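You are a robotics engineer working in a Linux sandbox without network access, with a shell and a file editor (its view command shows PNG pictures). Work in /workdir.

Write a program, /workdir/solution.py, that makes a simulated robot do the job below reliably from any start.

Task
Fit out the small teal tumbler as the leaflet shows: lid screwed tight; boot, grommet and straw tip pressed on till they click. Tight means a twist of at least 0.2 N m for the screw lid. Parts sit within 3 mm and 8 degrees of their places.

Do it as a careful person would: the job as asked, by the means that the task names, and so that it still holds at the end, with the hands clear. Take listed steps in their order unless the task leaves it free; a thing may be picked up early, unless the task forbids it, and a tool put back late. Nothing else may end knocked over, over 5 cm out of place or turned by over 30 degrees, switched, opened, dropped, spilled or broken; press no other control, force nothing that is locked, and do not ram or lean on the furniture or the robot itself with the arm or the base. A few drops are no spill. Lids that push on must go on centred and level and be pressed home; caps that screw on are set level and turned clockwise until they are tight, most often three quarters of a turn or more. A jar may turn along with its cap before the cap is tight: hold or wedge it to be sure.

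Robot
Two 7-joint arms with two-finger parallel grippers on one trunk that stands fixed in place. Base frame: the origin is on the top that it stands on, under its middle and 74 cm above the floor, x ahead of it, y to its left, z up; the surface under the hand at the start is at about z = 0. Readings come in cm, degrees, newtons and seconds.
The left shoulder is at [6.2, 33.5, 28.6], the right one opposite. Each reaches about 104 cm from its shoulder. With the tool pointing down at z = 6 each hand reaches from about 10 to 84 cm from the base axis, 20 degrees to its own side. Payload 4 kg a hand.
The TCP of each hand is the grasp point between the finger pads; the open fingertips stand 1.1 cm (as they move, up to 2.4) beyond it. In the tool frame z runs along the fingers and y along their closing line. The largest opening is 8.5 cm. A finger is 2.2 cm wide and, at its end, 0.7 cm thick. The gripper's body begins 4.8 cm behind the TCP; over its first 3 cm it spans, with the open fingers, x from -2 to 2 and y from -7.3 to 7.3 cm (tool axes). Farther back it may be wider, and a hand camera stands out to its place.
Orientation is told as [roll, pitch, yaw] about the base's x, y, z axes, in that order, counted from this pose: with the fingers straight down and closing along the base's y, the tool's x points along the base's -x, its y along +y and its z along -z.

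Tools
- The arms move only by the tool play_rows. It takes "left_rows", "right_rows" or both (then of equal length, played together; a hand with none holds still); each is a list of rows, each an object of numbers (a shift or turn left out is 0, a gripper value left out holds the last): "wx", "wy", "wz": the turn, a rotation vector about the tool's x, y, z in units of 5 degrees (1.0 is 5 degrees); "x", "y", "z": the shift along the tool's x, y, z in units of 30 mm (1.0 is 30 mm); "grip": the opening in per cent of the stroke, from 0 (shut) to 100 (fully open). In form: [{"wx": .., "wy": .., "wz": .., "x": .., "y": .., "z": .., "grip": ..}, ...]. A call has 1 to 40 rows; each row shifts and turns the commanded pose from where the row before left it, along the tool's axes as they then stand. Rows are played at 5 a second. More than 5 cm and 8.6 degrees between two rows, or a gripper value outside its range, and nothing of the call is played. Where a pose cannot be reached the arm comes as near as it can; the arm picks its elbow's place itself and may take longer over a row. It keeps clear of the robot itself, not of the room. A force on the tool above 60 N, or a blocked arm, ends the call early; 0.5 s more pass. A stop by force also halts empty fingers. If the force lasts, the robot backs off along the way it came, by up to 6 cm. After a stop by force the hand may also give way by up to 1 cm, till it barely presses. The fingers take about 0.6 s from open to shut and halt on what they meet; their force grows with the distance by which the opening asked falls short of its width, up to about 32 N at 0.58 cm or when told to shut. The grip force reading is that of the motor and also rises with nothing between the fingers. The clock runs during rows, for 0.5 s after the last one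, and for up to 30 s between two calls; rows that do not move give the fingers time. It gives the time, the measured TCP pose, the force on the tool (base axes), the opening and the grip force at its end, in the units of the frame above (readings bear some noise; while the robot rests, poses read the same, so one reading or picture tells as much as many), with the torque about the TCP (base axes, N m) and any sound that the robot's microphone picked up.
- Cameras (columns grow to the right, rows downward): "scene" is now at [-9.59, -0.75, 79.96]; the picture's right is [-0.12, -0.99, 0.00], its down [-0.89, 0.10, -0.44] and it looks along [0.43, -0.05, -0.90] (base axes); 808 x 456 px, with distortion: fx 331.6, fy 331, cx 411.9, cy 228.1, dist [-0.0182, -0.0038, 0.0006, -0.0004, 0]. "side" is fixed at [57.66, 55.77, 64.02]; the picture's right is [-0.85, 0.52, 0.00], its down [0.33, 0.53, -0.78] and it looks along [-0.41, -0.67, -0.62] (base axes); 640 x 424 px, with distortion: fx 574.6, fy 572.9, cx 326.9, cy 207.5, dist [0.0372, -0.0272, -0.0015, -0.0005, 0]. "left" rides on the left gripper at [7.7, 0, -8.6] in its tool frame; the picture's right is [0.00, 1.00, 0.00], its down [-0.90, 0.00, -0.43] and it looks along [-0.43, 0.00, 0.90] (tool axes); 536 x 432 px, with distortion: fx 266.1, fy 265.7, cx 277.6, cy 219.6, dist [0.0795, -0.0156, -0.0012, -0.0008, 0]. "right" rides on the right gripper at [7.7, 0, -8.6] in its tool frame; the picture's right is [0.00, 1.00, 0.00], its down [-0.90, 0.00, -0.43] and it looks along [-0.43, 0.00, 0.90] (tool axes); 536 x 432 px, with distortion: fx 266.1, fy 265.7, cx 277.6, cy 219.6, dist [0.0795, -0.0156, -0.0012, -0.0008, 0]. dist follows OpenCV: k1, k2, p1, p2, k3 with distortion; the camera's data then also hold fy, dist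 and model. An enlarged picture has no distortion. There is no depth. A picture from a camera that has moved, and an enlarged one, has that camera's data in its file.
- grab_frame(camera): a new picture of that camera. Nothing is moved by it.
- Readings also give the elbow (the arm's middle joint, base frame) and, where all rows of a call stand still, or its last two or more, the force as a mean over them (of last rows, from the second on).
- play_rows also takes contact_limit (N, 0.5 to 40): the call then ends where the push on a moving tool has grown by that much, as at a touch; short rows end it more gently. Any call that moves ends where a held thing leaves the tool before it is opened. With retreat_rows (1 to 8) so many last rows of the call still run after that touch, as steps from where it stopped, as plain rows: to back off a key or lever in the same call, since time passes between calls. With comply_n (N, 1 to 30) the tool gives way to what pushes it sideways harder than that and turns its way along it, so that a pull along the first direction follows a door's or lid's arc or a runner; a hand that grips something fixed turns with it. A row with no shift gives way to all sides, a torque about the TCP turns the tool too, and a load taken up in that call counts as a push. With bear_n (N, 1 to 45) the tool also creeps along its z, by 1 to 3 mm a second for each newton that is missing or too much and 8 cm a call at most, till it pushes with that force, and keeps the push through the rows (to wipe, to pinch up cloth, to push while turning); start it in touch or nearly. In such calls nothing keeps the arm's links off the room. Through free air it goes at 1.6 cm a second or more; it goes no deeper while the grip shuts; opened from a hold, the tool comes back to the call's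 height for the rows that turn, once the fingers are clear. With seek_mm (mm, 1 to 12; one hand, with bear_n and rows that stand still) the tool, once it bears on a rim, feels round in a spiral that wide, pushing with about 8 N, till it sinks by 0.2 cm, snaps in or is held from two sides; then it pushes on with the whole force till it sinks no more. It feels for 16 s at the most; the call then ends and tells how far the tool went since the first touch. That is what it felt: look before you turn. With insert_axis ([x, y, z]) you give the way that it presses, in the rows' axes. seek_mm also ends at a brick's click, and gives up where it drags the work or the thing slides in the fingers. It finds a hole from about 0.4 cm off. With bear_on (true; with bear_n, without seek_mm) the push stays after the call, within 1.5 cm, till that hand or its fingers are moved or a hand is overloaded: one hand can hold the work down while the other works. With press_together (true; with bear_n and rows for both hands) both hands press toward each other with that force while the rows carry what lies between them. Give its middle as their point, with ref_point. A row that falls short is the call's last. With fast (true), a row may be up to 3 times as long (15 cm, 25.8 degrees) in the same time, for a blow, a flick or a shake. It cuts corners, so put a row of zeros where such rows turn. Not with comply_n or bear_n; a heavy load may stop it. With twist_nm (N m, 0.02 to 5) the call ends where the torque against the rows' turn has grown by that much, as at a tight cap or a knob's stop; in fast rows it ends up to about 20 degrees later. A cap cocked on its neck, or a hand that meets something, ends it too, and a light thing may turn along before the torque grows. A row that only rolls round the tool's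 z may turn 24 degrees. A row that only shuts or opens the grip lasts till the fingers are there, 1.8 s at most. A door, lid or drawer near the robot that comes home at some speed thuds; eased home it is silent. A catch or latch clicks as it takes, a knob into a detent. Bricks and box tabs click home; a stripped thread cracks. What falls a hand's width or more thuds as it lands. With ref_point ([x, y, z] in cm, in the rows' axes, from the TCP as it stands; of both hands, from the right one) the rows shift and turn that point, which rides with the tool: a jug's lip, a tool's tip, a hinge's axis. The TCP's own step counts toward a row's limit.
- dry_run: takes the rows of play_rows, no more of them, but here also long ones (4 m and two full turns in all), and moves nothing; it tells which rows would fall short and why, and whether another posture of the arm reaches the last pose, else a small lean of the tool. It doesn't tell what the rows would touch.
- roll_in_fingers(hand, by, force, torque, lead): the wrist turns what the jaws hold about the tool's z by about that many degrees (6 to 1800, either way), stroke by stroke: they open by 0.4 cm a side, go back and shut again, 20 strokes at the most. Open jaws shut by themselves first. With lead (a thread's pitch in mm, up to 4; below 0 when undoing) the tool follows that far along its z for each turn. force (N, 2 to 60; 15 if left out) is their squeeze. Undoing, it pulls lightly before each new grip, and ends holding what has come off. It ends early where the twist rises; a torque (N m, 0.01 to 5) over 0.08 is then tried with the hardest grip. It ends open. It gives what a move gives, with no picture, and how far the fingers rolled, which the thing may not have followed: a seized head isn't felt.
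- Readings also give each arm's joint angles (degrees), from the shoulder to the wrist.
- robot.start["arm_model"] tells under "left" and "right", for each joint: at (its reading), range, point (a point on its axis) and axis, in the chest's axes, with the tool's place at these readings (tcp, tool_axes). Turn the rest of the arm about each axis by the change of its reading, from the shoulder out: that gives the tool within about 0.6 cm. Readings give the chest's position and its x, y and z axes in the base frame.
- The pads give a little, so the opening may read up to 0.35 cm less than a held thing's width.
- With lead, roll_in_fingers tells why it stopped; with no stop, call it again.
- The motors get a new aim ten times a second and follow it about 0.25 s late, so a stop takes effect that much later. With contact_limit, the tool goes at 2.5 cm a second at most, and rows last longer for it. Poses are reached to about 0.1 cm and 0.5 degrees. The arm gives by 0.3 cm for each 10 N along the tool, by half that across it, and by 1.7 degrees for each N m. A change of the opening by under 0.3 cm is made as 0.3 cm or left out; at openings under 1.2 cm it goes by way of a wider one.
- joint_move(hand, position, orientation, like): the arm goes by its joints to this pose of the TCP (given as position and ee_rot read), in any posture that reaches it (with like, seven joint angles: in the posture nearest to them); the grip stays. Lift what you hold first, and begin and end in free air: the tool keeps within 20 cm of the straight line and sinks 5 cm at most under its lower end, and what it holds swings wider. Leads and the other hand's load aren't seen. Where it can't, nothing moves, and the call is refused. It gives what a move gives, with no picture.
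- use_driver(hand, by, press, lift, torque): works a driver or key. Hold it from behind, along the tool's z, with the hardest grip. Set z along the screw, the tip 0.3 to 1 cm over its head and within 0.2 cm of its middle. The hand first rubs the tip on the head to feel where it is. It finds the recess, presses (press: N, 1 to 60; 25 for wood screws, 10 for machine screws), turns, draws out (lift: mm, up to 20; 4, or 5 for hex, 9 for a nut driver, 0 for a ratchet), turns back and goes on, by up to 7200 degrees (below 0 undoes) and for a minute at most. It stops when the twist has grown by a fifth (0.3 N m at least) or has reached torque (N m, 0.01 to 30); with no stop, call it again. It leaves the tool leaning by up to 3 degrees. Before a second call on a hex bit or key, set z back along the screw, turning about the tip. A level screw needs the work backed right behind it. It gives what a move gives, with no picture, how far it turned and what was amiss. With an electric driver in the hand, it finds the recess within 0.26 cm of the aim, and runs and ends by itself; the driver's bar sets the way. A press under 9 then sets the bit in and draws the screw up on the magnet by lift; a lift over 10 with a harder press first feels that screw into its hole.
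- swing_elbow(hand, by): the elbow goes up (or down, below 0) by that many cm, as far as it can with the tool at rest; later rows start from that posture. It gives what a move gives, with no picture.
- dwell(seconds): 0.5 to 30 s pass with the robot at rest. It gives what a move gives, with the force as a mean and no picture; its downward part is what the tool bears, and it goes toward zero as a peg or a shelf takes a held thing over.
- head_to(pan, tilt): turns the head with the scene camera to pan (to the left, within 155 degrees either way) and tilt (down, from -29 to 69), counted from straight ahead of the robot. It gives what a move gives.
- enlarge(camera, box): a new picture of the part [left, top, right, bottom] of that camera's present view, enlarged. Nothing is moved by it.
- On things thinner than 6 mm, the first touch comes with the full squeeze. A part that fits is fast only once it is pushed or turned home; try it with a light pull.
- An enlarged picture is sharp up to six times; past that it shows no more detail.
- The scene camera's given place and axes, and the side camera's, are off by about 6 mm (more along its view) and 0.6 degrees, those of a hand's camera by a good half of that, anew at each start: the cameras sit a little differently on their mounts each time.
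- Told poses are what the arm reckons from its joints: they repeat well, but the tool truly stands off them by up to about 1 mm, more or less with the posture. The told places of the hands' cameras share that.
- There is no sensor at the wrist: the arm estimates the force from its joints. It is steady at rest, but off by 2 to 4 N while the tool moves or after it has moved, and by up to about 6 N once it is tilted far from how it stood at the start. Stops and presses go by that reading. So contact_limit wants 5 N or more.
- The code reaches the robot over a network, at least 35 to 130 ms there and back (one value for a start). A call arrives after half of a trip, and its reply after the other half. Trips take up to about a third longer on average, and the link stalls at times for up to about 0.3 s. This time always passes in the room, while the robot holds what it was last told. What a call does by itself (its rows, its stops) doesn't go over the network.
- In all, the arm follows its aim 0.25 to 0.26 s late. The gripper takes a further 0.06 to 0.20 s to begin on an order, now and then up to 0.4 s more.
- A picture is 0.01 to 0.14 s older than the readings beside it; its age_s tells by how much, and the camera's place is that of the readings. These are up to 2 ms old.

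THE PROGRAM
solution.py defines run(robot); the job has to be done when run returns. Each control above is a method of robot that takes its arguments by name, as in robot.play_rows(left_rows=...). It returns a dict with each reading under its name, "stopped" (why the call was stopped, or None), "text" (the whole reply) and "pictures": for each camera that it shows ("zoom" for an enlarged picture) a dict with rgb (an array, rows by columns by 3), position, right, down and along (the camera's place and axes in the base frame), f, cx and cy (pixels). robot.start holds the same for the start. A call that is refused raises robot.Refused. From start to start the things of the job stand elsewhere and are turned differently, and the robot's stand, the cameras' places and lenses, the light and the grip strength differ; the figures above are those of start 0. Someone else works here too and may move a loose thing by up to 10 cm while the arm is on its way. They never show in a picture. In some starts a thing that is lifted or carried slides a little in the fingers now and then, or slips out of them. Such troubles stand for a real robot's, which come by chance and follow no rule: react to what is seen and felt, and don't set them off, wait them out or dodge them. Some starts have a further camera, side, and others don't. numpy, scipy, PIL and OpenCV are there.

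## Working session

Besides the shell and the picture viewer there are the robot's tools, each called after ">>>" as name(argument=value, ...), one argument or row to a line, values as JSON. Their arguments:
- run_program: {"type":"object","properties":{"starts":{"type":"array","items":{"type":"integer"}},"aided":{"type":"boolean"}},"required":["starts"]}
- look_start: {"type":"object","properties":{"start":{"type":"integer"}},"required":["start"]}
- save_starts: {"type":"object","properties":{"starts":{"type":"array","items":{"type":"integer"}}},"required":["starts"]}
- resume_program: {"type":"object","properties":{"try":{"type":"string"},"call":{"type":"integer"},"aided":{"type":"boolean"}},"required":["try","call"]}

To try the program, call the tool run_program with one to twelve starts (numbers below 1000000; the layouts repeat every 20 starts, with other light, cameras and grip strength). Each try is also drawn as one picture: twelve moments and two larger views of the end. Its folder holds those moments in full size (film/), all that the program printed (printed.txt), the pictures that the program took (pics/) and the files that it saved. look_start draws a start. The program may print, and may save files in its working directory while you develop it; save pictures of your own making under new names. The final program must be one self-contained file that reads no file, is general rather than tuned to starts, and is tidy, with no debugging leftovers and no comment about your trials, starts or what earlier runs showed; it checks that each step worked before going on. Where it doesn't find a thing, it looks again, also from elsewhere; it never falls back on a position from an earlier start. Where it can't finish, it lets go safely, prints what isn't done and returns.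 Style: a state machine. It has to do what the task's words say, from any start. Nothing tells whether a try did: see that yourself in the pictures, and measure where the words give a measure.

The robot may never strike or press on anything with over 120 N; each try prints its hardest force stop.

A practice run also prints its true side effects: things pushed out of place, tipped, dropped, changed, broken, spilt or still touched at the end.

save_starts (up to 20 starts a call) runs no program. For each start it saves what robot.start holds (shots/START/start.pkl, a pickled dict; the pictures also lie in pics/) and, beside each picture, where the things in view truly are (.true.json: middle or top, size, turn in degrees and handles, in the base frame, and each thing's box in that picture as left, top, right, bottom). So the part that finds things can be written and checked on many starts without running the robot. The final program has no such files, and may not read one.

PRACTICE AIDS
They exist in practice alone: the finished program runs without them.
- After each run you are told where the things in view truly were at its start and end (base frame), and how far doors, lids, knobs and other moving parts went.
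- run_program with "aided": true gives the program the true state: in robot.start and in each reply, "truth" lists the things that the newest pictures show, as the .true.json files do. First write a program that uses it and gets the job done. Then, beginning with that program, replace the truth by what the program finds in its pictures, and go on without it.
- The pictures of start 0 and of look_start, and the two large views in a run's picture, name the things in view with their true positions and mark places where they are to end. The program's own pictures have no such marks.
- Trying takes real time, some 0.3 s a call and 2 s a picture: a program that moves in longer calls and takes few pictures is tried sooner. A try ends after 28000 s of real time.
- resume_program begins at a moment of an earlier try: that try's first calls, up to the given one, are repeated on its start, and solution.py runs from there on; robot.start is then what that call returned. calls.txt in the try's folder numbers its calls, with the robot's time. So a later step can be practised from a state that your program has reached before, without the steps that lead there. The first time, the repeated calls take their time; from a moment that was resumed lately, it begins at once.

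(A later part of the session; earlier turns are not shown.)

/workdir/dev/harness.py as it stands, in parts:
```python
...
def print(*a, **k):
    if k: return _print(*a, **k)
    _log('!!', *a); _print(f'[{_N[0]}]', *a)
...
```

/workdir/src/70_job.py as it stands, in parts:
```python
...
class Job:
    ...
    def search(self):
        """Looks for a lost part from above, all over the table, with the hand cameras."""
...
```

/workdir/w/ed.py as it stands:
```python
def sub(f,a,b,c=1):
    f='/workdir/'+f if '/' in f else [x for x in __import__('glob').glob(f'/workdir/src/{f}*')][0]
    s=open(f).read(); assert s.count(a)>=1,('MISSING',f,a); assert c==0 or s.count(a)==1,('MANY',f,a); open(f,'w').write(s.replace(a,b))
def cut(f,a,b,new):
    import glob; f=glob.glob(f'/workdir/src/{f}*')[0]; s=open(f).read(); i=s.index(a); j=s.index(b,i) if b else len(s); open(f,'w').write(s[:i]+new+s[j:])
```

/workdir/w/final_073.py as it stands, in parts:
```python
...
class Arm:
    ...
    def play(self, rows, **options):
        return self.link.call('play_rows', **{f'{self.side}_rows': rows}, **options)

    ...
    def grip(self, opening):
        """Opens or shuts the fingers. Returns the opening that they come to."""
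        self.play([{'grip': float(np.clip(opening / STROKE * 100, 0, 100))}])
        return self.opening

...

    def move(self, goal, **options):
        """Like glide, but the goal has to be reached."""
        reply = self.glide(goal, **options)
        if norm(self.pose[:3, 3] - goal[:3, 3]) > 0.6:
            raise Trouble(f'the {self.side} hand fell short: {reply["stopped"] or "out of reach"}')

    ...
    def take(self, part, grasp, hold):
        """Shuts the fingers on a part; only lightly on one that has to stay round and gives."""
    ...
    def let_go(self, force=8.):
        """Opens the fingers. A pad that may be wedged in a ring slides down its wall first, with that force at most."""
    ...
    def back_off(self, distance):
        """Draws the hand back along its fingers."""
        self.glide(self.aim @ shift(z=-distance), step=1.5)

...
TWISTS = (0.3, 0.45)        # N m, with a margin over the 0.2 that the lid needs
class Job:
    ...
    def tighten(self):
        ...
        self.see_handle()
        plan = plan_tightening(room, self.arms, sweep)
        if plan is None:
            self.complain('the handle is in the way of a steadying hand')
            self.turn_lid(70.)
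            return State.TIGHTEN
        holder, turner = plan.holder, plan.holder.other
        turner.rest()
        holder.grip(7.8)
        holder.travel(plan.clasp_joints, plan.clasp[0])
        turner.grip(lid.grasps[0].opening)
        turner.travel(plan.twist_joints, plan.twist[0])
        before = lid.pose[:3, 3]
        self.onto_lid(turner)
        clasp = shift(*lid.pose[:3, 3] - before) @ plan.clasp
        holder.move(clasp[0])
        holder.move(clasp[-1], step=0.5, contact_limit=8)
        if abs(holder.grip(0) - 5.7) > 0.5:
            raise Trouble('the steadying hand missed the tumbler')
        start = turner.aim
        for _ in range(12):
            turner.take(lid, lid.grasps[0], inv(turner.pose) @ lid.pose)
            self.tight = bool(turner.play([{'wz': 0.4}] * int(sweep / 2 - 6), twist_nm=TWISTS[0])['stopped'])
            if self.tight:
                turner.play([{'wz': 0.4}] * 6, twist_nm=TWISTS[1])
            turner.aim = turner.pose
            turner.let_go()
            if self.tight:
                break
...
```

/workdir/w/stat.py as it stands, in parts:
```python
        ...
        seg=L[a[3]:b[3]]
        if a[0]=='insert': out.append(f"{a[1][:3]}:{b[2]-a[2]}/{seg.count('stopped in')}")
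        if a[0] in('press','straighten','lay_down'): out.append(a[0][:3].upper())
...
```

```bash
cd /workdir && python3 - <<'EOF'
import re,difflib,numpy as np,glob
def calls(r):
    L=[l.split() for l in open(f'runs/{r}/calls.txt')]
    t=[0]+[float(l[1]) for l in L]
    return [(int(l[0]),l[3],round(t[i+1]-t[i],1)) for i,l in enumerate(L)]
A=calls('074_start782');B=calls('076_start782')
log={}; st=''
for l in open('runs/076_start782/log.txt'):
    if l.startswith('=='): st=l.split('[')[0][3:]
    m=re.match(r'  (\d+) (\S+ \S+)',l)
    if m: log[int(m[1])]=st+m[2]
A=[a for a in A if a[1]!='joint_move'];B=[b for b in B if b[1]!='joint_move']
sm=difflib.SequenceMatcher(None,[(a[1],round(a[2]/.5)) for a in A],[(b[1],round(b[2]/.5)) for b in B],autojunk=False)
for op,i,j,k,l in sm.get_opcodes():
    if op!='equal':
        a=[(x[0],x[2]) for x in A[i:j] if x[1]=='play_rows']; b=[(log.get(x[0]),x[2]) for x in B[k:l] if x[1]=='play_rows']
        if len(a)==len(b) and all(abs(x[1]-y[1])<.35 for x,y in zip(a,b)): continue
        if a: print(a,b)
# twist statistics
M=[]
for f in sorted(glob.glob('runs/0[5-7]*/log.txt')):
    L=[l for l in open(f) if "twist_nm': 0.45" in l]
    for l in L: M.append(float(re.search(r'Mz=(\S+)',l)[1]))
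M=np.abs(M); print(len(M),np.round(np.percentile(M,[0,5,50,95,100]),2))
EOF
```

```text
[(10, 1.4), (12, 1.3), (14, 1.2)] []
[(36, 0.8), (38, 3.9)] [('pick tumbler r grip7.3', 3.2)]
[(43, 1.8)] [('pick tumbler r grip0.0', 1.4)]
[(95, 8.9)] [('pick handle l grip7.7', 7.3)]
[(150, 1.6)] [('insert seal l n2', 1.0)]
[(177, 1.9)] []
[(193, 0.7)] [('run_down lid r grip7.5', 1.3)]
[(239, 2.1), (240, 3.7), (241, 1.0)] [('tighten lid r grip0.0', 1.6), ('tighten lid r n18', 2.5), ('tighten lid r n6', 2.3)]
[(283, 1.3)] [('insert grommet l n2', 1.1), ('insert grommet l n2', 1.0), ('insert grommet l n2', 1.0), ('insert grommet l n2', 0.9), ('insert grommet l n2', 1.0)]
[(304, 2.9)] [('pick straw r grip2.6', 2.5)]
[(323, 2.4), (324, 1.1), (325, 1.2)] [('insert straw r n7', 1.9)]
[(390, 0.7)] []
[(405, 1.0), (406, 0.9), (407, 1.2)] []
[(422, 0.7), (436, 0.8), (439, 2.6), (442, 1.0), (443, 2.2), (444, 1.1), (445, 2.6), (447, 1.1), (449, 1.3), (451, 1.1)] []
74 [0.   0.02 0.16 0.45 0.56]
```

```bash
cd /workdir && grep -h "twist_nm" runs/072*/log.txt runs/076*/log.txt | sed -E 's/ T\[.*\]\/[0-9]+ / /; s/; the commanded.*//; s/stopped in//; s/\((left|right) hand\)//' | cut -c1-190; printf 'def run(robot):\n    s = robot.start\n    print(s["text"])\n' > solution.py
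```

```text
  262 r n18 t=417.4 p=[29.94, -4.19, 14.47] r=[0.2, 0.0, 54.8] F=[-1.0, -0.6, 0.9] Mz=-0.2 w=5.93 {'twist_nm': 0.3}  row 4 : the torque grew by the amount asked
  263 r n6 t=420.7 p=[29.88, -4.14, 14.44] r=[0.2, 0.1, 43.6] F=[-0.4, 0.4, 0.0] Mz=0.31 w=5.93 {'twist_nm': 0.45} 
  231 r n18 t=399.1 p=[24.36, -1.16, 14.51] r=[-0.1, 0.0, 41.1] F=[0.3, 1.0, 0.5] Mz=-0.22 w=5.96 {'twist_nm': 0.3}  row 3 : the torque grew by the amount asked
  232 r n6 t=402.6 p=[24.31, -1.12, 14.5] r=[-0.1, 0.0, 29.8] F=[0.4, 0.6, 0.1] Mz=0.24 w=5.96 {'twist_nm': 0.45} 
  293 l n18 t=500.9 p=[22.92, -0.68, 14.42] r=[-0.1, 0.0, 39.8] F=[2.6, 0.6, 1.3] Mz=0.04 w=5.95 {'twist_nm': 0.3}  row 4 : the torque grew by the amount asked
  294 l n6 t=503.3 p=[22.92, -0.65, 14.41] r=[-0.1, 0.0, 30.0] F=[1.5, 0.1, -0.4] Mz=0.1 w=5.95 {'twist_nm': 0.45}  row 6 : the torque grew by the amount asked
  258 r n18 t=434.5 p=[17.24, 12.33, 14.52] r=[0.1, 0.2, 34.7] F=[0.9, 1.2, 0.1] Mz=-0.11 w=5.96 {'twist_nm': 0.3}  row 7 : the torque grew by the amount asked
  259 r n6 t=435.6 p=[17.23, 12.35, 14.48] r=[0.1, 0.2, 32.0] F=[1.3, 0.5, 0.0] Mz=-0.16 w=5.96 {'twist_nm': 0.45}  row 3 : the torque grew by the amount asked
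  259 r n18 t=422.5 p=[33.12, 3.07, 14.47] r=[-0.1, -0.1, -110.2] F=[2.4, -0.4, -0.7] Mz=-0.09 w=5.96 {'twist_nm': 0.3}  row 4 : the torque grew by the amount asked
  260 r n6 t=425.1 p=[33.11, 3.08, 14.46] r=[-0.1, 0.0, -118.0] F=[1.9, -0.2, -1.6] Mz=-0.11 w=5.96 {'twist_nm': 0.45}  row 5 : the torque grew by the amount asked
  241 l n18 t=405.3 p=[25.14, -3.23, 14.5] r=[0.1, 0.2, 41.0] F=[-0.6, -1.7, 0.0] Mz=-0.06 w=5.96 {'twist_nm': 0.3}  row 3 : the torque grew by the amount asked
  242 l n6 t=408.4 p=[25.14, -3.21, 14.52] r=[0.1, 0.2, 30.4] F=[0.3, -2.1, 0.3] Mz=0.1 w=5.96 {'twist_nm': 0.45}  row 6 : the torque grew by the amount asked
  244 r n18 t=407.7 p=[29.5, -2.16, 14.48] r=[-0.1, 0.1, -129.4] F=[0.3, 3.1, 0.3] Mz=0.07 w=5.92 {'twist_nm': 0.3}  row 6 : the torque grew by the amount asked
  245 r n6 t=409.9 p=[29.48, -2.15, 14.48] r=[0.0, 0.1, -136.5] F=[1.8, 1.9, 0.6] Mz=0.19 w=5.88 {'twist_nm': 0.45}  row 5 : the torque grew by the amount asked
  236 l n18 t=385.9 p=[31.11, -1.73, 14.48] r=[0.2, -0.2, 176.1] F=[-0.1, -0.5, -1.0] Mz=0.23 w=5.89 {'twist_nm': 0.3}  row 3 : the torque grew by the amount asked
  237 l n6 t=388.1 p=[31.14, -1.71, 14.47] r=[0.2, -0.2, 165.1] F=[-1.0, -0.5, 0.0] Mz=0.49 w=5.89 {'twist_nm': 0.45} 
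  235 r n18 t=402.0 p=[26.18, -0.81, 14.44] r=[-0.1, 0.1, 59.6] F=[-2.0, 1.2, 2.0] Mz=0.02 w=5.88 {'twist_nm': 0.3}  row 9 : the torque grew by the amount asked
  236 r n6 t=404.4 p=[26.12, -0.8, 14.44] r=[-0.2, 0.2, 52.8] F=[-2.4, -0.8, 2.2] Mz=0.03 w=5.88 {'twist_nm': 0.45}  row 5 : the torque grew by the amount asked
  236 l n18 t=399.1 p=[21.5, -2.13, 14.49] r=[0.1, -0.1, 43.0] F=[-2.1, 0.7, 0.7] Mz=0.07 w=5.88 {'twist_nm': 0.3}  row 3 : the torque grew by the amount asked
  237 l n6 t=400.9 p=[21.51, -2.11, 14.48] r=[0.2, 0.0, 32.4] F=[-3.0, 0.6, 0.9] Mz=0.32 w=5.88 {'twist_nm': 0.45} 
  236 r n18 t=400.3 p=[25.33, 5.91, 14.46] r=[-0.1, 0.1, -111.7] F=[-0.6, 1.1, -0.9] Mz=-0.02 w=5.97 {'twist_nm': 0.3}  row 4 : the torque grew by the amount asked
  237 r n6 t=403.0 p=[25.29, 5.93, 14.45] r=[-0.1, 0.1, -121.0] F=[-0.4, 0.9, 0.6] Mz=0.1 w=5.97 {'twist_nm': 0.45}  row 6 : the torque grew by the amount asked
  243 r n18 t=404.8 p=[27.65, -13.53, 14.47] r=[-0.2, 0.1, -109.4] F=[0.4, -0.2, 2.1] Mz=0.15 w=5.91 {'twist_nm': 0.3}  row 3 : the torque grew by the amount asked
  244 r n6 t=407.3 p=[27.63, -13.48, 14.49] r=[-0.2, 0.0, -120.4] F=[-0.4, -2.1, 1.6] Mz=0.56 w=5.91 {'twist_nm': 0.45} 
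  265 r n18 t=433.1 p=[27.88, -13.57, 14.48] r=[0.3, 0.0, 52.3] F=[-2.8, 0.2, 1.3] Mz=-0.11 w=5.92 {'twist_nm': 0.3}  row 5 : the torque grew by the amount asked
  266 r n6 t=435.4 p=[27.85, -13.54, 14.47] r=[0.3, 0.0, 42.1] F=[-1.2, 0.3, 1.0] Mz=0.05 w=5.92 {'twist_nm': 0.45}  row 6 : the torque grew by the amount asked
  241 r n18 t=378.7 p=[24.25, -10.98, 14.52] r=[0.0, 0.0, -127.7] F=[1.0, 0.4, 1.0] Mz=-0.39 w=5.93 {'twist_nm': 0.3}  row 5 : the torque grew by the amount asked
  242 r n6 t=380.9 p=[24.22, -10.97, 14.51] r=[0.0, -0.1, -135.2] F=[1.0, 2.1, -0.2] Mz=-0.26 w=5.93 {'twist_nm': 0.45}  row 6 : the torque grew by the amount asked
```

>>> resume_program(
  try="074_start782",
  call=241,
)

```text
start 782: the program ran to its end; ended at 395 s after 0 calls; force stops 0; side effects: kt cup is still touched; kt lid is still touched; picture: runs/080_start782/film.png
truly, at the start (base frame, cm): silicone boot middle [27.3, -13.4, 1.3], turned -86.0 degrees; ring handle middle [26.4, 9.2, 5.9], turned -98.0 degrees; seal ring middle [28.3, 19.0, 2.9], turned -98.0 degrees; drinking straw middle [39.5, -34.4, 9.1], turned -87.0 degrees; daisy topper middle [28.3, -30.6, 3.2], turned -87.0 degrees; small teal tumbler middle [40.0, 1.9, 4.6], turned -100.0 degrees; screw lid middle [36.7, -21.4, 2.8], turned -123.0 degrees; straw grommet middle [27.9, -25.1, 2.0], turned -87.0 degrees; straw tip middle [28.6, -36.1, 3.9], turned -87.0 degrees; tumbler leaflet middle [59.0, -11.0, 13.3], turned -90.0 degrees; cup parts board middle [32.9, 12.0, 4.6], turned -98.0 degrees; mica tub middle [66.5, -72.0, 3.5], turned -74.0 degrees; lid parts board middle [34.2, -30.2, 1.7], turned -87.0 degrees
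truly, at the end (base frame, cm): silicone boot middle [27.5, -13.7, 1.3], turned -131.0 degrees; ring handle middle [26.2, -14.1, 8.4], turned -165.0 degrees; drinking straw middle [39.5, -34.4, 9.1], turned -87.0 degrees; daisy topper middle [28.3, -30.6, 3.2], turned -87.0 degrees; small teal tumbler middle [27.5, -13.7, 6.8], turned -67.0 degrees; screw lid middle [27.5, -13.7, 12.8], turned 88.0 degrees; straw grommet middle [27.9, -25.1, 2.0], turned -87.0 degrees; straw tip middle [28.6, -36.1, 3.9], turned -87.0 degrees; lid parts board middle [34.2, -30.2, 1.7], turned -87.0 degrees; cup parts board middle [32.9, 12.0, 4.6], turned -98.0 degrees; tumbler leaflet middle [59.0, -11.0, 13.3], turned -90.0 degrees
time: 394.5
left_position: [28.11, -13.02, 7.44]
left_ee_rot: [0.4, -62.0, -131.8]
left_force: [-3.2, 0.9, -2.7]
left_moment: [-0.29, 0.26, 0.37]
left_opening: 5.74
left_grasp_force: 29.0
left_joint angles: [19.0, 60.5, -20.8, 99.3, -57.4, 53.4, -31.6]
left_elbow: [40.7, 21.71, 49.51]
right_position: [27.61, -13.6, 14.48]
right_ee_rot: [0.0, -0.1, -120.2]
right_force: [-1.0, 0.3, 0.4]
right_moment: [-0.07, -0.13, -0.07]
right_opening: 5.92
right_grasp_force: 28.8
right_joint angles: [-6.9, 24.7, -62.8, 126.6, 31.1, 46.0, -16.7]
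right_elbow: [22.79, -35.9, 66.99]
right joints allow a turn about the tool's z of: [190.0, -250.0]
chest position: [0.01, -0.0, 28.58]
chest axes: [[1.0, 0.0, 0.0], [0.0, 1.0, 0.0], [0.0, 0.0, 1.0]]
head pan, tilt: [0.0, 63.9]
stopped in row 3 (right hand): the torque grew by the amount asked; the commanded pose is now the measured one
```

```bash
cd /workdir && cat > solution.py <<'EOF'
def run(robot):
    def show(tag, r):
        T = {t['name']: t for t in r.get('truth') or []}
        def tn(n):
            t = T.get(n) or {}
            return t.get('turn', t.get('yaw', t.get('turn_deg')))
        print(tag, 'L', r['left_moment'][2], 'R', r['right_moment'][2], 'yaw', r['right_ee_rot'][2], 'lid', tn('screw lid'), 'cup', tn('small teal tumbler'), (r.get('stopped') or '')[:18])
        return T
    T = show('start', robot.start); print(T.get('screw lid'))
    for k in range(16):
        show(k, robot.play_rows(right_rows=[{'wz': 0.4}, {'x': 0}, {'x': 0}]))
EOF
```

```text
(no output)
```

>>> resume_program(
  try="074_start782",
  call=239,
  aided=true,
)

```text
start 782: the program ran to its end; ended at 408 s after 16 calls; force stops 0; side effects: kt cup is still touched; kt lid is still touched; picture: runs/081_start782/film.png
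truly, at the start (base frame, cm): silicone boot middle [27.3, -13.4, 1.3], turned -86.0 degrees; ring handle middle [26.4, 9.2, 5.9], turned -98.0 degrees; seal ring middle [28.3, 19.0, 2.9], turned -98.0 degrees; drinking straw middle [39.5, -34.4, 9.1], turned -87.0 degrees; daisy topper middle [28.3, -30.6, 3.2], turned -87.0 degrees; small teal tumbler middle [40.0, 1.9, 4.6], turned -100.0 degrees; screw lid middle [36.7, -21.4, 2.8], turned -123.0 degrees; straw grommet middle [27.9, -25.1, 2.0], turned -87.0 degrees; straw tip middle [28.6, -36.1, 3.9], turned -87.0 degrees; tumbler leaflet middle [59.0, -11.0, 13.3], turned -90.0 degrees; cup parts board middle [32.9, 12.0, 4.6], turned -98.0 degrees; mica tub middle [66.5, -72.0, 3.5], turned -74.0 degrees; lid parts board middle [34.2, -30.2, 1.7], turned -87.0 degrees
truly, at the end (base frame, cm): silicone boot middle [27.6, -13.7, 1.3], turned -131.0 degrees; ring handle middle [26.2, -14.1, 8.4], turned -164.0 degrees; seal ring middle [27.6, -13.8, 12.9], turned -153.0 degrees; drinking straw middle [39.5, -34.4, 9.1], turned -87.0 degrees; daisy topper middle [28.3, -30.6, 3.2], turned -87.0 degrees; small teal tumbler middle [27.6, -13.7, 6.8], turned -66.0 degrees; screw lid middle [27.6, -13.7, 12.8], turned 88.0 degrees; straw grommet middle [27.9, -25.1, 2.0], turned -87.0 degrees; straw tip middle [28.6, -36.1, 3.9], turned -87.0 degrees; lid parts board middle [34.2, -30.2, 1.7], turned -87.0 degrees; cup parts board middle [32.9, 12.0, 4.6], turned -98.0 degrees; tumbler leaflet middle [59.0, -11.0, 13.3], turned -90.0 degrees
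start L 0.6 R 0.07 yaw -105.2 lid 102.0 cup -65.0 
{'name': 'screw lid', 'centre': [27.6, -13.7, 12.9], 'size': [5.8, 5.8, 1.9], 'yaw': 102.0, 'tilt': 0, 'foot_top_z': [11.9, 13.8]}
0 L 0.34 R 0.25 yaw -106.7 lid 101.0 cup -65.0 
1 L 0.2 R 0.32 yaw -108.3 lid 99.0 cup -66.0 
2 L 0.06 R 0.28 yaw -110.3 lid 97.0 cup -66.0 
3 L 0.06 R 0.31 yaw -112.4 lid 95.0 cup -66.0 
4 L 0.11 R 0.21 yaw -114.5 lid 93.0 cup -66.0 
5 L 0.11 R 0.37 yaw -116.4 lid 91.0 cup -66.0 
6 L 0.01 R 0.17 yaw -118.5 lid 89.0 cup -66.0 
7 L -0.39 R 0.77 yaw -119.7 lid 88.0 cup -66.0 
8 L -0.26 R 0.6 yaw -121.5 lid 88.0 cup -66.0 
9 L -0.29 R 0.71 yaw -123.8 lid 88.0 cup -66.0 
10 L -0.14 R 0.56 yaw -125.8 lid 88.0 cup -66.0 
11 L -0.17 R 0.49 yaw -128.2 lid 88.0 cup -66.0 
12 L -0.08 R 0.41 yaw -130.1 lid 89.0 cup -66.0 
13 L 0.05 R 0.4 yaw -132.5 lid 89.0 cup -66.0 
14 L 0.08 R 0.25 yaw -134.2 lid 89.0 cup -66.0 
15 L -0.06 R 0.6 yaw -136.0 lid 88.0 cup -66.0
```

```bash
cd /workdir && cat > solution.py <<'EOF'
def run(robot):
    s = robot.start
    hand = min(('left', 'right'), key=lambda h: abs(s[h + '_ee_rot'][1]) + abs(s[h + '_ee_rot'][0]))
    other = 'left' if hand == 'right' else 'right'
    rows = []
    def show(r):
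        T = {t['name']: t for t in r.get('truth') or []}
        rel = (T['screw lid']['yaw'] - T['small teal tumbler']['yaw']) % 360
        rows.append(f"{r[hand + '_ee_rot'][2]:.0f}:{rel:.0f}({r[hand + '_moment'][2]:.2f},{r[other + '_moment'][2]:.2f})")
    show(s)
    for k in range(20):
        show(robot.play_rows(**{hand + '_rows': [{'wz': 0.4}, {'x': 0}, {'x': 0}]}))
    print(' '.join(rows))
EOF
grep -l . runs/072*/log.txt | while read f; do echo $f $(grep "twist_nm" $f | awk '{print $1}'); done
```

```text
runs/072_start751/log.txt 262 263
runs/072_start752/log.txt 231 232
runs/072_start753/log.txt 293 294
runs/072_start754/log.txt 258 259
runs/072_start755/log.txt 259 260
runs/072_start756/log.txt 241 242
runs/072_start757/log.txt 244 245
runs/072_start758/log.txt 236 237
runs/072_start759/log.txt 235 236
runs/072_start760/log.txt 236 237
runs/072_start761/log.txt 236 237
runs/072_start762/log.txt 243 244
```

>>> resume_program(
  try="072_start751",
  call=261,
  aided=true,
)

```text
start 751: the program ran to its end; ended at 439 s after 20 calls; force stops 0; side effects: kt cup is still touched; kt lid is still touched; picture: runs/082_start751/film.png
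truly, at the start (base frame, cm): silicone boot middle [23.2, -6.4, 1.3], turned -63.0 degrees; ring handle middle [24.9, 8.0, 5.9], turned -79.0 degrees; seal ring middle [23.6, 17.8, 2.9], turned -79.0 degrees; drinking straw middle [30.2, -31.5, 9.1], turned -100.0 degrees; daisy topper middle [20.1, -25.3, 3.2], turned -100.0 degrees; small teal tumbler middle [36.8, 21.1, 4.6], turned -108.0 degrees; screw lid middle [33.9, -19.6, 2.8], turned -175.0 degrees; straw grommet middle [24.1, -15.6, 0.9], turned -32.0 degrees; straw tip middle [19.2, -30.7, 3.9], turned -100.0 degrees; tumbler leaflet middle [56.6, -5.5, 13.3], turned -91.0 degrees; mica tub middle [61.5, -67.0, 3.5], turned -74.0 degrees; lid parts board middle [26.1, -26.3, 1.7], turned -100.0 degrees; cup parts board middle [30.2, 12.7, 4.6], turned -79.0 degrees
truly, at the end (base frame, cm): silicone boot middle [30.0, -4.1, 1.3], turned -142.0 degrees; ring handle middle [28.5, -4.4, 8.4], turned -171.0 degrees; seal ring middle [30.0, -4.1, 12.9], turned -97.0 degrees; drinking straw middle [30.2, -31.5, 9.1], turned -100.0 degrees; daisy topper middle [20.1, -25.3, 3.2], turned -100.0 degrees; small teal tumbler middle [30.0, -4.1, 6.8], turned -89.0 degrees; screw lid middle [30.0, -4.1, 12.9], turned 89.0 degrees; straw grommet middle [24.1, -15.6, 0.9], turned -32.0 degrees; straw tip middle [19.2, -30.7, 3.9], turned -100.0 degrees; cup parts board middle [30.2, 12.7, 4.6], turned -79.0 degrees; lid parts board middle [26.1, -26.3, 1.7], turned -100.0 degrees; tumbler leaflet middle [56.6, -5.5, 13.3], turned -91.0 degrees
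60:196(0.09,0.73) 59:195(0.26,0.48) 57:193(0.25,0.47) 55:191(0.39,0.45) 53:189(0.35,0.39) 51:187(0.35,0.36) 49:185(0.35,0.30) 47:183(0.35,0.29) 45:181(0.33,0.26) 43:179(0.38,0.25) 41:178(0.57,-0.02) 39:178(0.53,0.11) 38:178(0.79,-0.16) 36:178(0.81,-0.08) 33:178(0.64,-0.04) 31:178(0.51,0.04) 29:179(0.52,0.16) 27:178(0.22,0.43) 25:179(0.25,0.33) 24:178(0.85,-0.44) 22:178(0.78,-0.42)
```

>>> resume_program(
  try="072_start758",
  call=235,
  aided=true,
)

```text
start 758: the program ran to its end; ended at 408 s after 20 calls; force stops 0; side effects: kt cup is still touched; kt lid is still touched; picture: runs/083_start758/film.png
truly, at the start (base frame, cm): silicone boot middle [30.8, -1.5, 1.3], turned -94.0 degrees; ring handle middle [31.5, 11.0, 5.9], turned -86.0 degrees; seal ring middle [31.3, 20.9, 2.9], turned -86.0 degrees; drinking straw middle [35.6, -28.8, 9.1], turned -105.0 degrees; daisy topper middle [26.2, -21.6, 3.2], turned -105.0 degrees; small teal tumbler middle [41.3, 12.0, 4.6], turned -70.0 degrees; screw lid middle [34.7, -17.6, 2.8], turned 107.0 degrees; straw grommet middle [27.7, -16.3, 2.0], turned -105.0 degrees; straw tip middle [24.7, -26.9, 3.9], turned -105.0 degrees; tumbler leaflet middle [60.8, -6.3, 13.3], turned -91.0 degrees; lid parts board middle [32.0, -23.2, 1.7], turned -105.0 degrees; cup parts board middle [37.2, 15.1, 4.6], turned -86.0 degrees
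truly, at the end (base frame, cm): silicone boot middle [31.0, -1.7, 1.3], turned -148.0 degrees; ring handle middle [29.5, -1.9, 8.4], turned -173.0 degrees; seal ring middle [31.0, -1.7, 12.9], turned 179.0 degrees; drinking straw middle [35.6, -28.8, 9.1], turned -105.0 degrees; daisy topper middle [26.2, -21.6, 3.2], turned -105.0 degrees; small teal tumbler middle [31.0, -1.7, 6.8], turned -167.0 degrees; screw lid middle [31.0, -1.7, 12.8], turned -21.0 degrees; straw grommet middle [27.7, -16.3, 2.0], turned -105.0 degrees; straw tip middle [24.7, -26.9, 3.9], turned -105.0 degrees; cup parts board middle [37.2, 15.1, 4.6], turned -86.0 degrees; lid parts board middle [32.0, -23.2, 1.7], turned -105.0 degrees; tumbler leaflet middle [60.8, -6.3, 13.3], turned -91.0 degrees
-180:159(0.05,0.08) 178:159(0.23,-0.33) 176:157(0.19,-0.34) 174:155(0.45,-0.35) 172:153(0.41,-0.38) 171:151(0.49,-0.40) 169:149(0.34,-0.35) 167:147(0.32,-0.38) 165:147(0.59,-0.54) 162:147(0.38,-0.15) 160:147(0.65,-0.42) 159:147(0.72,-0.61) 157:146(1.03,-0.94) 156:146(1.07,-1.20) 154:147(1.01,-1.20) 151:146(0.95,-1.00) 149:146(0.85,-0.95) 147:147(0.79,-0.86) 145:147(0.52,-0.76) 143:147(0.79,-0.70) 141:146(0.45,-0.51)
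```

```bash
cd /workdir && cat > solution.py <<'EOF'
def run(robot):
    s = robot.start
    hand = min(('left', 'right'), key=lambda h: abs(s[h + '_ee_rot'][1]) + abs(s[h + '_ee_rot'][0]))
    other = 'left' if hand == 'right' else 'right'
    rows = []
    def show(r):
        T = {t['name']: t for t in r.get('truth') or []}
        rel = (T['screw lid']['yaw'] - T['small teal tumbler']['yaw']) % 360
        rows.append(f"{r[hand + '_ee_rot'][2]:.0f}:{rel:.0f}({r[hand + '_moment'][2]:.2f},{r[other + '_moment'][2]:.2f}){(r.get('stopped') or '')[11:18]}")
    show(s)
    for t in (0.3, 0.45, 0.45):
        show(robot.play_rows(**{hand + '_rows': [{'wz': 0.4}] * 12}, twist_nm=t))
    rows.append('|')
    for k in range(5):
        show(robot.play_rows(**{hand + '_rows': [{'wz': 0.6}, {'x': 0}, {'x': 0}]}))
    print(' '.join(rows))
EOF
```

```text
(no output)
```

>>> resume_program(
  try="072_start751",
  call=261,
  aided=true,
)

```text
start 751: the program ran to its end; ended at 428 s after 8 calls; force stops 0; side effects: kt cup is still touched; kt lid is still touched; picture: runs/084_start751/film.png
truly, at the start (base frame, cm): silicone boot middle [23.2, -6.4, 1.3], turned -63.0 degrees; ring handle middle [24.9, 8.0, 5.9], turned -79.0 degrees; seal ring middle [23.6, 17.8, 2.9], turned -79.0 degrees; drinking straw middle [30.2, -31.5, 9.1], turned -100.0 degrees; daisy topper middle [20.1, -25.3, 3.2], turned -100.0 degrees; small teal tumbler middle [36.8, 21.1, 4.6], turned -108.0 degrees; screw lid middle [33.9, -19.6, 2.8], turned -175.0 degrees; straw grommet middle [24.1, -15.6, 0.9], turned -32.0 degrees; straw tip middle [19.2, -30.7, 3.9], turned -100.0 degrees; tumbler leaflet middle [56.6, -5.5, 13.3], turned -91.0 degrees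; mica tub middle [61.5, -67.0, 3.5], turned -74.0 degrees; lid parts board middle [26.1, -26.3, 1.7], turned -100.0 degrees; cup parts board middle [30.2, 12.7, 4.6], turned -79.0 degrees
truly, at the end (base frame, cm): silicone boot middle [29.9, -4.1, 1.3], turned -141.0 degrees; ring handle middle [28.4, -4.4, 8.4], turned -170.0 degrees; seal ring middle [29.9, -4.1, 12.9], turned -96.0 degrees; drinking straw middle [30.2, -31.5, 9.1], turned -100.0 degrees; daisy topper middle [20.1, -25.3, 3.2], turned -100.0 degrees; small teal tumbler middle [29.9, -4.1, 6.8], turned -88.0 degrees; screw lid middle [29.9, -4.1, 12.8], turned 90.0 degrees; straw grommet middle [24.1, -15.6, 0.9], turned -32.0 degrees; straw tip middle [19.2, -30.7, 3.9], turned -100.0 degrees; cup parts board middle [30.2, 12.7, 4.6], turned -79.0 degrees; lid parts board middle [26.1, -26.3, 1.7], turned -100.0 degrees; tumbler leaflet middle [56.6, -5.5, 13.3], turned -91.0 degrees
60:196(0.09,0.73) 48:184(-0.11,0.73)row 7 ( 41:179(-0.12,0.80)row 6 ( 39:179(-0.06,0.63)row 3 ( | 37:179(0.71,-0.31) 34:179(0.65,-0.24) 32:179(0.51,-0.12) 28:178(0.45,0.08) 25:178(0.44,0.19)
```

>>> resume_program(
  try="072_start752",
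  call=230,
  aided=true,
)

```text
start 752: the program ran to its end; ended at 410 s after 8 calls; force stops 0; side effects: kt cup is still touched; kt lid is still touched; picture: runs/085_start752/film.png
truly, at the start (base frame, cm): silicone boot middle [24.6, -0.7, 1.3], turned -91.0 degrees; ring handle middle [27.2, 12.4, 5.9], turned -65.0 degrees; seal ring middle [23.4, 21.6, 2.9], turned -65.0 degrees; drinking straw middle [29.2, -25.1, 9.1], turned -116.0 degrees; daisy topper middle [21.3, -16.2, 3.2], turned -116.0 degrees; small teal tumbler middle [35.5, 13.7, 4.6], turned -55.0 degrees; screw lid middle [35.2, -19.8, 2.8], turned -122.0 degrees; straw grommet middle [31.1, -9.8, 0.9], turned 31.0 degrees; straw tip middle [18.8, -21.1, 3.9], turned -116.0 degrees; tumbler leaflet middle [56.8, -0.9, 13.3], turned -91.0 degrees; cup parts board middle [31.1, 18.3, 4.6], turned -65.0 degrees; mica tub middle [61.5, -62.0, 3.5], turned -74.0 degrees; lid parts board middle [26.7, -18.8, 1.7], turned -116.0 degrees
truly, at the end (base frame, cm): silicone boot middle [24.4, -1.0, 1.3], turned -141.0 degrees; ring handle middle [22.9, -1.2, 8.4], turned -170.0 degrees; seal ring middle [24.4, -1.0, 12.9], turned -68.0 degrees; drinking straw middle [29.2, -25.1, 9.1], turned -116.0 degrees; daisy topper middle [21.3, -16.2, 3.2], turned -116.0 degrees; small teal tumbler middle [24.4, -1.0, 6.8], turned -169.0 degrees; screw lid middle [24.4, -1.0, 12.8], turned 152.0 degrees; straw grommet middle [31.1, -9.8, 0.9], turned 31.0 degrees; straw tip middle [18.8, -21.1, 3.9], turned -116.0 degrees; lid parts board middle [26.7, -18.8, 1.7], turned -116.0 degrees; cup parts board middle [31.1, 18.3, 4.6], turned -65.0 degrees; tumbler leaflet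 middle [56.8, -0.9, 13.3], turned -91.0 degrees
45:336(-0.12,-0.03) 41:332(-0.22,0.04)row 3 ( 28:320(0.10,0.12)row 8 ( 26:321(-0.34,0.31)row 3 ( | 24:321(0.14,-0.49) 22:320(0.47,-0.55) 19:321(0.68,-0.89) 17:321(0.91,-1.16) 14:321(1.20,-1.30)
```

>>> resume_program(
  try="072_start756",
  call=240,
  aided=true,
)

```text
start 756: the program ran to its end; ended at 415 s after 8 calls; force stops 0; side effects: kt cup is still touched; kt lid is still touched; picture: runs/086_start756/film.png
truly, at the start (base frame, cm): silicone boot middle [25.0, -3.6, 1.3], turned -81.0 degrees; ring handle middle [22.5, 20.0, 5.9], turned -117.0 degrees; seal ring middle [27.4, 28.6, 2.9], turned -117.0 degrees; drinking straw middle [33.2, -23.3, 9.1], turned -89.0 degrees; daisy topper middle [22.2, -19.0, 3.2], turned -89.0 degrees; small teal tumbler middle [33.3, 14.3, 4.6], turned -22.0 degrees; screw lid middle [34.2, -11.9, 2.8], turned 17.0 degrees; straw grommet middle [22.1, -13.5, 2.0], turned -89.0 degrees; straw tip middle [22.3, -24.5, 3.9], turned -89.0 degrees; tumbler leaflet middle [56.4, -4.3, 13.3], turned -92.0 degrees; cup parts board middle [29.5, 20.6, 4.6], turned -117.0 degrees; mica tub middle [61.5, -62.0, 3.5], turned -74.0 degrees; lid parts board middle [28.2, -18.9, 1.7], turned -89.0 degrees
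truly, at the end (base frame, cm): silicone boot middle [25.3, -3.1, 1.3], turned -132.0 degrees; ring handle middle [23.9, -3.4, 8.4], turned -170.0 degrees; seal ring middle [25.3, -3.1, 12.9], turned 153.0 degrees; drinking straw middle [33.2, -23.3, 9.1], turned -89.0 degrees; daisy topper middle [22.2, -19.0, 3.2], turned -89.0 degrees; small teal tumbler middle [25.3, -3.1, 6.8], turned -5.0 degrees; screw lid middle [25.3, -3.1, 12.8], turned -123.0 degrees; straw grommet middle [22.1, -13.5, 2.0], turned -89.0 degrees; straw tip middle [22.3, -24.5, 3.9], turned -89.0 degrees; lid parts board middle [28.2, -18.9, 1.7], turned -89.0 degrees; cup parts board middle [29.5, 20.6, 4.6], turned -116.0 degrees; tumbler leaflet middle [56.4, -4.3, 13.3], turned -92.0 degrees
45:256(0.03,0.29) 41:252(-0.06,0.31)row 3 ( 30:243(0.10,0.20)row 7 ( 29:243(-0.07,0.51)row 3 ( | 28:242(0.76,-0.25) 25:243(0.86,-0.51) 22:243(0.81,-0.41) 18:243(0.61,-0.27) 15:242(0.45,0.07)
```

>>> resume_program(
  try="072_start755",
  call=258,
  aided=true,
)

```text
start 755: the program ran to its end; ended at 433 s after 8 calls; force stops 0; side effects: kt cup is still touched; kt lid is still touched; picture: runs/087_start755/film.png
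truly, at the start (base frame, cm): silicone boot middle [23.5, 1.7, 1.3], turned -112.0 degrees; ring handle middle [26.7, 14.2, 5.9], turned -82.0 degrees; seal ring middle [25.8, 24.1, 2.9], turned -82.0 degrees; drinking straw middle [33.8, -23.5, 9.1], turned -94.0 degrees; daisy topper middle [23.2, -18.2, 3.2], turned -94.0 degrees; small teal tumbler middle [36.1, 19.7, 4.6], turned 91.0 degrees; screw lid middle [36.2, -11.9, 2.8], turned 176.0 degrees; straw grommet middle [22.9, -5.7, 0.8], turned 177.0 degrees; straw tip middle [22.8, -23.7, 3.9], turned -94.0 degrees; tumbler leaflet middle [56.0, -0.6, 13.3], turned -89.0 degrees; cup parts board middle [32.1, 18.7, 4.6], turned -82.0 degrees; lid parts board middle [29.2, -18.6, 1.7], turned -94.0 degrees; mica tub middle [61.5, -62.0, 3.5], turned -74.0 degrees
truly, at the end (base frame, cm): silicone boot middle [32.9, 3.0, 1.3], turned -134.0 degrees; ring handle middle [31.4, 2.9, 8.4], turned -171.0 degrees; seal ring middle [32.9, 3.1, 12.9], turned -122.0 degrees; drinking straw middle [33.8, -23.5, 9.1], turned -94.0 degrees; daisy topper middle [23.2, -18.2, 3.2], turned -94.0 degrees; small teal tumbler middle [32.9, 3.0, 6.8], turned -171.0 degrees; screw lid middle [32.9, 3.0, 12.8], turned 65.0 degrees; straw grommet middle [22.9, -5.7, 0.8], turned 177.0 degrees; straw tip middle [22.8, -23.7, 3.9], turned -94.0 degrees; cup parts board middle [32.1, 18.7, 4.6], turned -82.0 degrees; tumbler leaflet middle [56.0, -0.6, 13.3], turned -89.0 degrees; lid parts board middle [29.2, -18.6, 1.7], turned -94.0 degrees
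-105:253(-0.03,0.53) -110:249(-0.19,0.72)row 3 ( -124:235(-0.05,0.70)row 9 ( -126:236(-0.13,0.42)row 3 ( | -127:236(0.58,-0.22) -130:236(0.50,-0.11) -134:235(0.18,0.09) -136:236(0.62,-0.23) -138:236(1.11,-0.55)
```

```bash
cd /workdir && python3 - <<'EOF'
exec(open('w/ed.py').read())
cut('70',"        start = turner.aim\n","        holder.grip(7.8)\n        holder.back_off(7)","""        start, slips = turner.aim, 0
        for _ in range(16):
            turner.take(lid, lid.grasps[0], inv(turner.pose) @ lid.pose)
            snug = turner.twist(sweep / 2, TWISTS[0])
            home = snug and turner.twist(sweep / 2, TWISTS[1])
            slips += snug and not home          # a weak grip slides round the lid before the second torque
            self.tight = home or slips > 2
            turner.let_go()
            if self.tight:
                break
            turner.move(start)
""")
sub('50','''    def move(self, goal, **options):''','''    def twist(self, angle, torque):
        """Turns the tool clockwise, by that angle at most. Tells whether it met that torque."""
        stopped = self.play([{'wz': 0.4}] * int(angle / 2), twist_nm=torque)['stopped']
        self.aim = self.pose
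        return 'torque' in (stopped or '')

    def move(self, goal, **options):''')
EOF
./build.sh && python3 w/lint.py; cp solution.py w/final_088.py; diff w/final_073.py w/final_088.py; cat src/46_room.py | sed -n 1,164p
```

```text
2623 solution.py
unused arg hides eye 253
unused arg outline eye 268
1597a1598,1603
>     def twist(self, angle, torque):
>         """Turns the tool clockwise, by that angle at most. Tells whether it met that torque."""
>         stopped = self.play([{'wz': 0.4}] * int(angle / 2), twist_nm=torque)['stopped']
>         self.aim = self.pose
>         return 'torque' in (stopped or '')
> 
2528,2529c2534,2535
<         start = turner.aim
<         for _ in range(12):
---
>         start, slips = turner.aim, 0
>         for _ in range(16):
2531,2534c2537,2540
<             self.tight = bool(turner.play([{'wz': 0.4}] * int(sweep / 2 - 6), twist_nm=TWISTS[0])['stopped'])
<             if self.tight:
<                 turner.play([{'wz': 0.4}] * 6, twist_nm=TWISTS[1])
<             turner.aim = turner.pose
---
>             snug = turner.twist(sweep / 2, TWISTS[0])
>             home = snug and turner.twist(sweep / 2, TWISTS[1])
>             slips += snug and not home          # a weak grip slides round the lid before the second torque
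>             self.tight = home or slips > 2
# --------------------------------------------------------------------------- what is where

ROUGH = (.5, .5, .3, 8., 8., 8.)        # slack of a fit after a search, ...
LEVEL = (.4, .4, .3, .4, .4, 8.)        # ... and of one whose thing lies level


class Room:
    """All that the robot knows of the table."""

    def __init__(self):
        self.parts = make_parts()
        self.named = {part.name: part for part in self.parts}
        self.boards, self.post, self.leaflet = make_fixtures()
        self.fixtures = self.boards + [self.post, self.leaflet]
        self.holders = {}               # pegs and rails, by the part that was seen on them
        self.mistakes = {}              # by the part: places where a closer look showed nothing
        self.placed = None              # a part on the tumbler that is not yet found to sit right

    def known(self, but=()):
        return [thing for thing in self.fixtures + self.parts if thing.pose is not None and thing not in but]

    def fitted(self):
        return [part for part in self.parts if part.fitted]

    def stack(self):
        return [part for part in self.parts if part.fitted or part is self.placed]

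    def solids(self, but=()):
        bounds = [Solid(shift(0, 72, 50), (100, 10, 50)), Solid(shift(76, 0, 50), (10, 100, 50))]
        if self.leaflet.pose is None:
            bounds.append(Solid(shift(z=9), (100, 100, 9)))
        holders = [solid for part, solid in self.holders.items()
                   if part not in but or part.pose is None or not over(part.middle(), solid)]
        return bounds + holders + [solid for thing in self.known(but) for solid in thing.solids()]

    def screens(self, but=()):
        return figures(thing for thing in self.known(but) if thing is not self.leaflet)

    @staticmethod
    def trunk(side=None):
        """The robot's own stand, head post and shoulders, without the shoulder on that side."""
        return ([Solid(shift(-1, 0, 6), (9, 3, 6)), rod(5, 0, 6),
                 rod(2.5, 0, 72).moved(shift(z=11) @ turn('y', -11))]
                + [rod(6, 0, 35, 6, 33 * sign) for name, sign in SIDES.items() if name != side])

    def off_boards(self, points):
        """How far the points lie outside the boards, seen from above; below 0 over one."""
        flat = [Solid(board.pose, (*board.shell[0].half[:2], 999)) for board in self.boards]
        return np.min([solid.distance(points) for solid in flat], 0)

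    def middle(self):
        return np.mean([board.pose[:3, 3] for board in self.boards], 0)

    def in_work_area(self, points):
        """Which points lie round the boards and the robot, and neither in the robot nor under the leaflet."""
        sheet = (points - self.leaflet.pose[:3, 3]) @ self.leaflet.pose[:3, :3]
        hidden = (sheet[:, 0] > -1.5) & (np.abs(sheet[:, 1]) < 25)
        hidden |= np.any([solid.distance(points) < -0.5 for solid in self.trunk()], 0)
        return (np.abs(points[:, 0] - 20) < 33) & (np.abs(points[:, 1] - self.middle()[1]) < 54) & ~hidden

    # ---- the furniture

    def fixtures_stand(self, view):
        """Is the furniture known, and does the scene camera show the boards where they were?"""
        if any(thing.pose is None for thing in self.fixtures):
            return False
        self.register(view, (.6, .6, 0, 0, 0, .3))
        return all(refit(board, board.pose, [view], (.5, .5, .1, .3, .3, 1.5), self.screens([board])).score > 0.4
                   for board in self.boards)

    def find_boards(self, view):
        """Looks for the boards and the post in a view of the whole table."""
        def clear_of_boards(points, pose):
            taken = [board.pose[:2, 3] for board in self.boards if board.pose is not None]
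            return in_range(points, pose) & np.all([norm(points[:, :2] - at, axis=1) > 16 for at in taken], 0)

        for thing in self.fixtures:
            thing.pose = None
        for board in self.boards:
            self._place(board, view, list(board.attitudes(board.rests, 8.)), clear_of_boards, 0.3)
        self._place_post(view)
        poses = sorted((board.pose for board in self.boards), key=lambda pose: norm((pose - self.post.pose)[:2, 3]))
        for board, pose in zip(self.boards, poses):         # the wider one bears the post
            board.pose = refit(board, pose, [view], (.6, .6, 0, 0, 0, 1.5)).pose

    def measure_board(self, board, view):
        """Corrects a board's place by the view of a hand camera, which is truer than the scene camera."""
        fit = refit(board, board.pose, [view], (1.5, 1.5, 0, 0, 0, 1.5), self.post.figure(), 3000)
        if fit.score < 0.3:
            raise Trouble('a board is not where it was seen')
        board.pose = fit.pose

    def complete(self, view):
        """Corrects the scene camera's place by the measured boards, and finds the other furniture."""
        self.post.pose = None
        self.register(view, (1.1, 1.1, 1.2, .4, .4, .4))
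        self._place_post(view)
        self._place(self.leaflet, view, turn('z', np.arange(-36., 37., 6.)), in_range, 0.4)

    def _place_post(self, view):
        self._place(self.post, view, [shift(z=BOARD_TOP)], lambda points, pose: self.off_boards(points) < 0, 0.15)

    def _place(self, thing, view, poses, allowed, least):
        fits = find(thing, [view], poses, allowed, [(1., 1., .1, .3, .3, 5.)], count=3)
        if not fits or fits[0].merit < least:
            raise Trouble(f'the {thing.name} is not in sight')
        thing.pose = upright(fits[0].pose, poses[0][2, 3])

    def register(self, view, slack):
        """Corrects the scene camera's place by the things whose places are known."""
        fit = Fit(self.screens(), np.eye(4), [view], shift(*self.middle()), slack).search().polish()
        view.camera = inv(fit.pose) @ view.camera

    def review(self, view, centre, but):
        """Corrects the places of the things around a point by a hand camera's view."""
        for thing in self.known(but + self.stack()):
            if min(solid.distance(centre) for solid in thing.solids()) < 12:
                fit = refit(thing, thing.pose, [view], (.9, .9, .02, .1, .1, 1.5), self.screens([thing]))
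                if fit.score > 0.55 and fit.shown > 0.2:
                    change = fit.pose @ inv(thing.pose)
                    thing.pose = fit.pose
                    if thing in self.holders:
                        self.holders[thing] = self.holders[thing].moved(change)

    def crowding(self, points, radius, but):
        """How unfit places on the table are for a thing that needs that much room; 0 is good."""
        gaps = [solid.distance(points + height * UP) - wanted for solid in self.solids(but) + self.trunk()
                for height, wanted in ((1.5, radius), (8., radius + 4))]
        gaps += [norm(points - part.middle(), axis=-1) - radius - 8 for part in self.known(but + self.fixtures)
                 if part.heights(part.pose).min() < 0.6]
        return np.maximum(0, -np.min(gaps, 0))

    def free_spot(self, radius, but, near=(26., 0.)):
        """The place on the table, near the given one, with most room for a thing."""
        points = np.array([(x, y, 0.) for x in range(17, 42) for y in range(-30, 31)])
        return points[np.argmin(self.crowding(points, radius, but) + norm(points[:, :2] - near, axis=1) / 15)]

    # ---- the tumbler with what is on it

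    def cup(self, parts):
        """The parts up to the grommet as one thing."""
        parts = parts[1:2] + parts[:1] + parts[2:6]
        pose = shift(*self.named['boot'].pose[:3, 3])
        cup = Thing('tumbler', parts[0].colour, moved(figures(parts), inv(pose)), [],
                    period=360 if self.named['handle'] in parts else None)
        cup.pose = pose
        return cup

    def move_cup(self, change):
        for part in self.stack():
            part.pose = change @ part.pose

    def cup_shift(self, view, screens, slack):
        """How far from its known place a hand camera shows the tumbler, going by its round parts."""
        round_parts = [part for part in self.fitted()[:6] if part.period is None]
        cup = self.cup(round_parts)
        axes = shift(*cup.pose[:2, 3], min(cup.heights(cup.pose).max(), 14.))
        screens = screens + figures(part for part in self.fitted() if part not in round_parts)
        for play, least in ((slack, 0.38), (1.5, 0.55)):
            fit = Fit(cup.bodies, cup.pose, [view], axes, (play, play, .01, .03, .03, 0.), screens).search().polish()
            if fit.score > least or fit.shown < 0.2 and play == slack:
                return shift(*fit.step[:2] * (fit.score > 0.45))
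        raise Trouble('the tumbler is not where it was')
```

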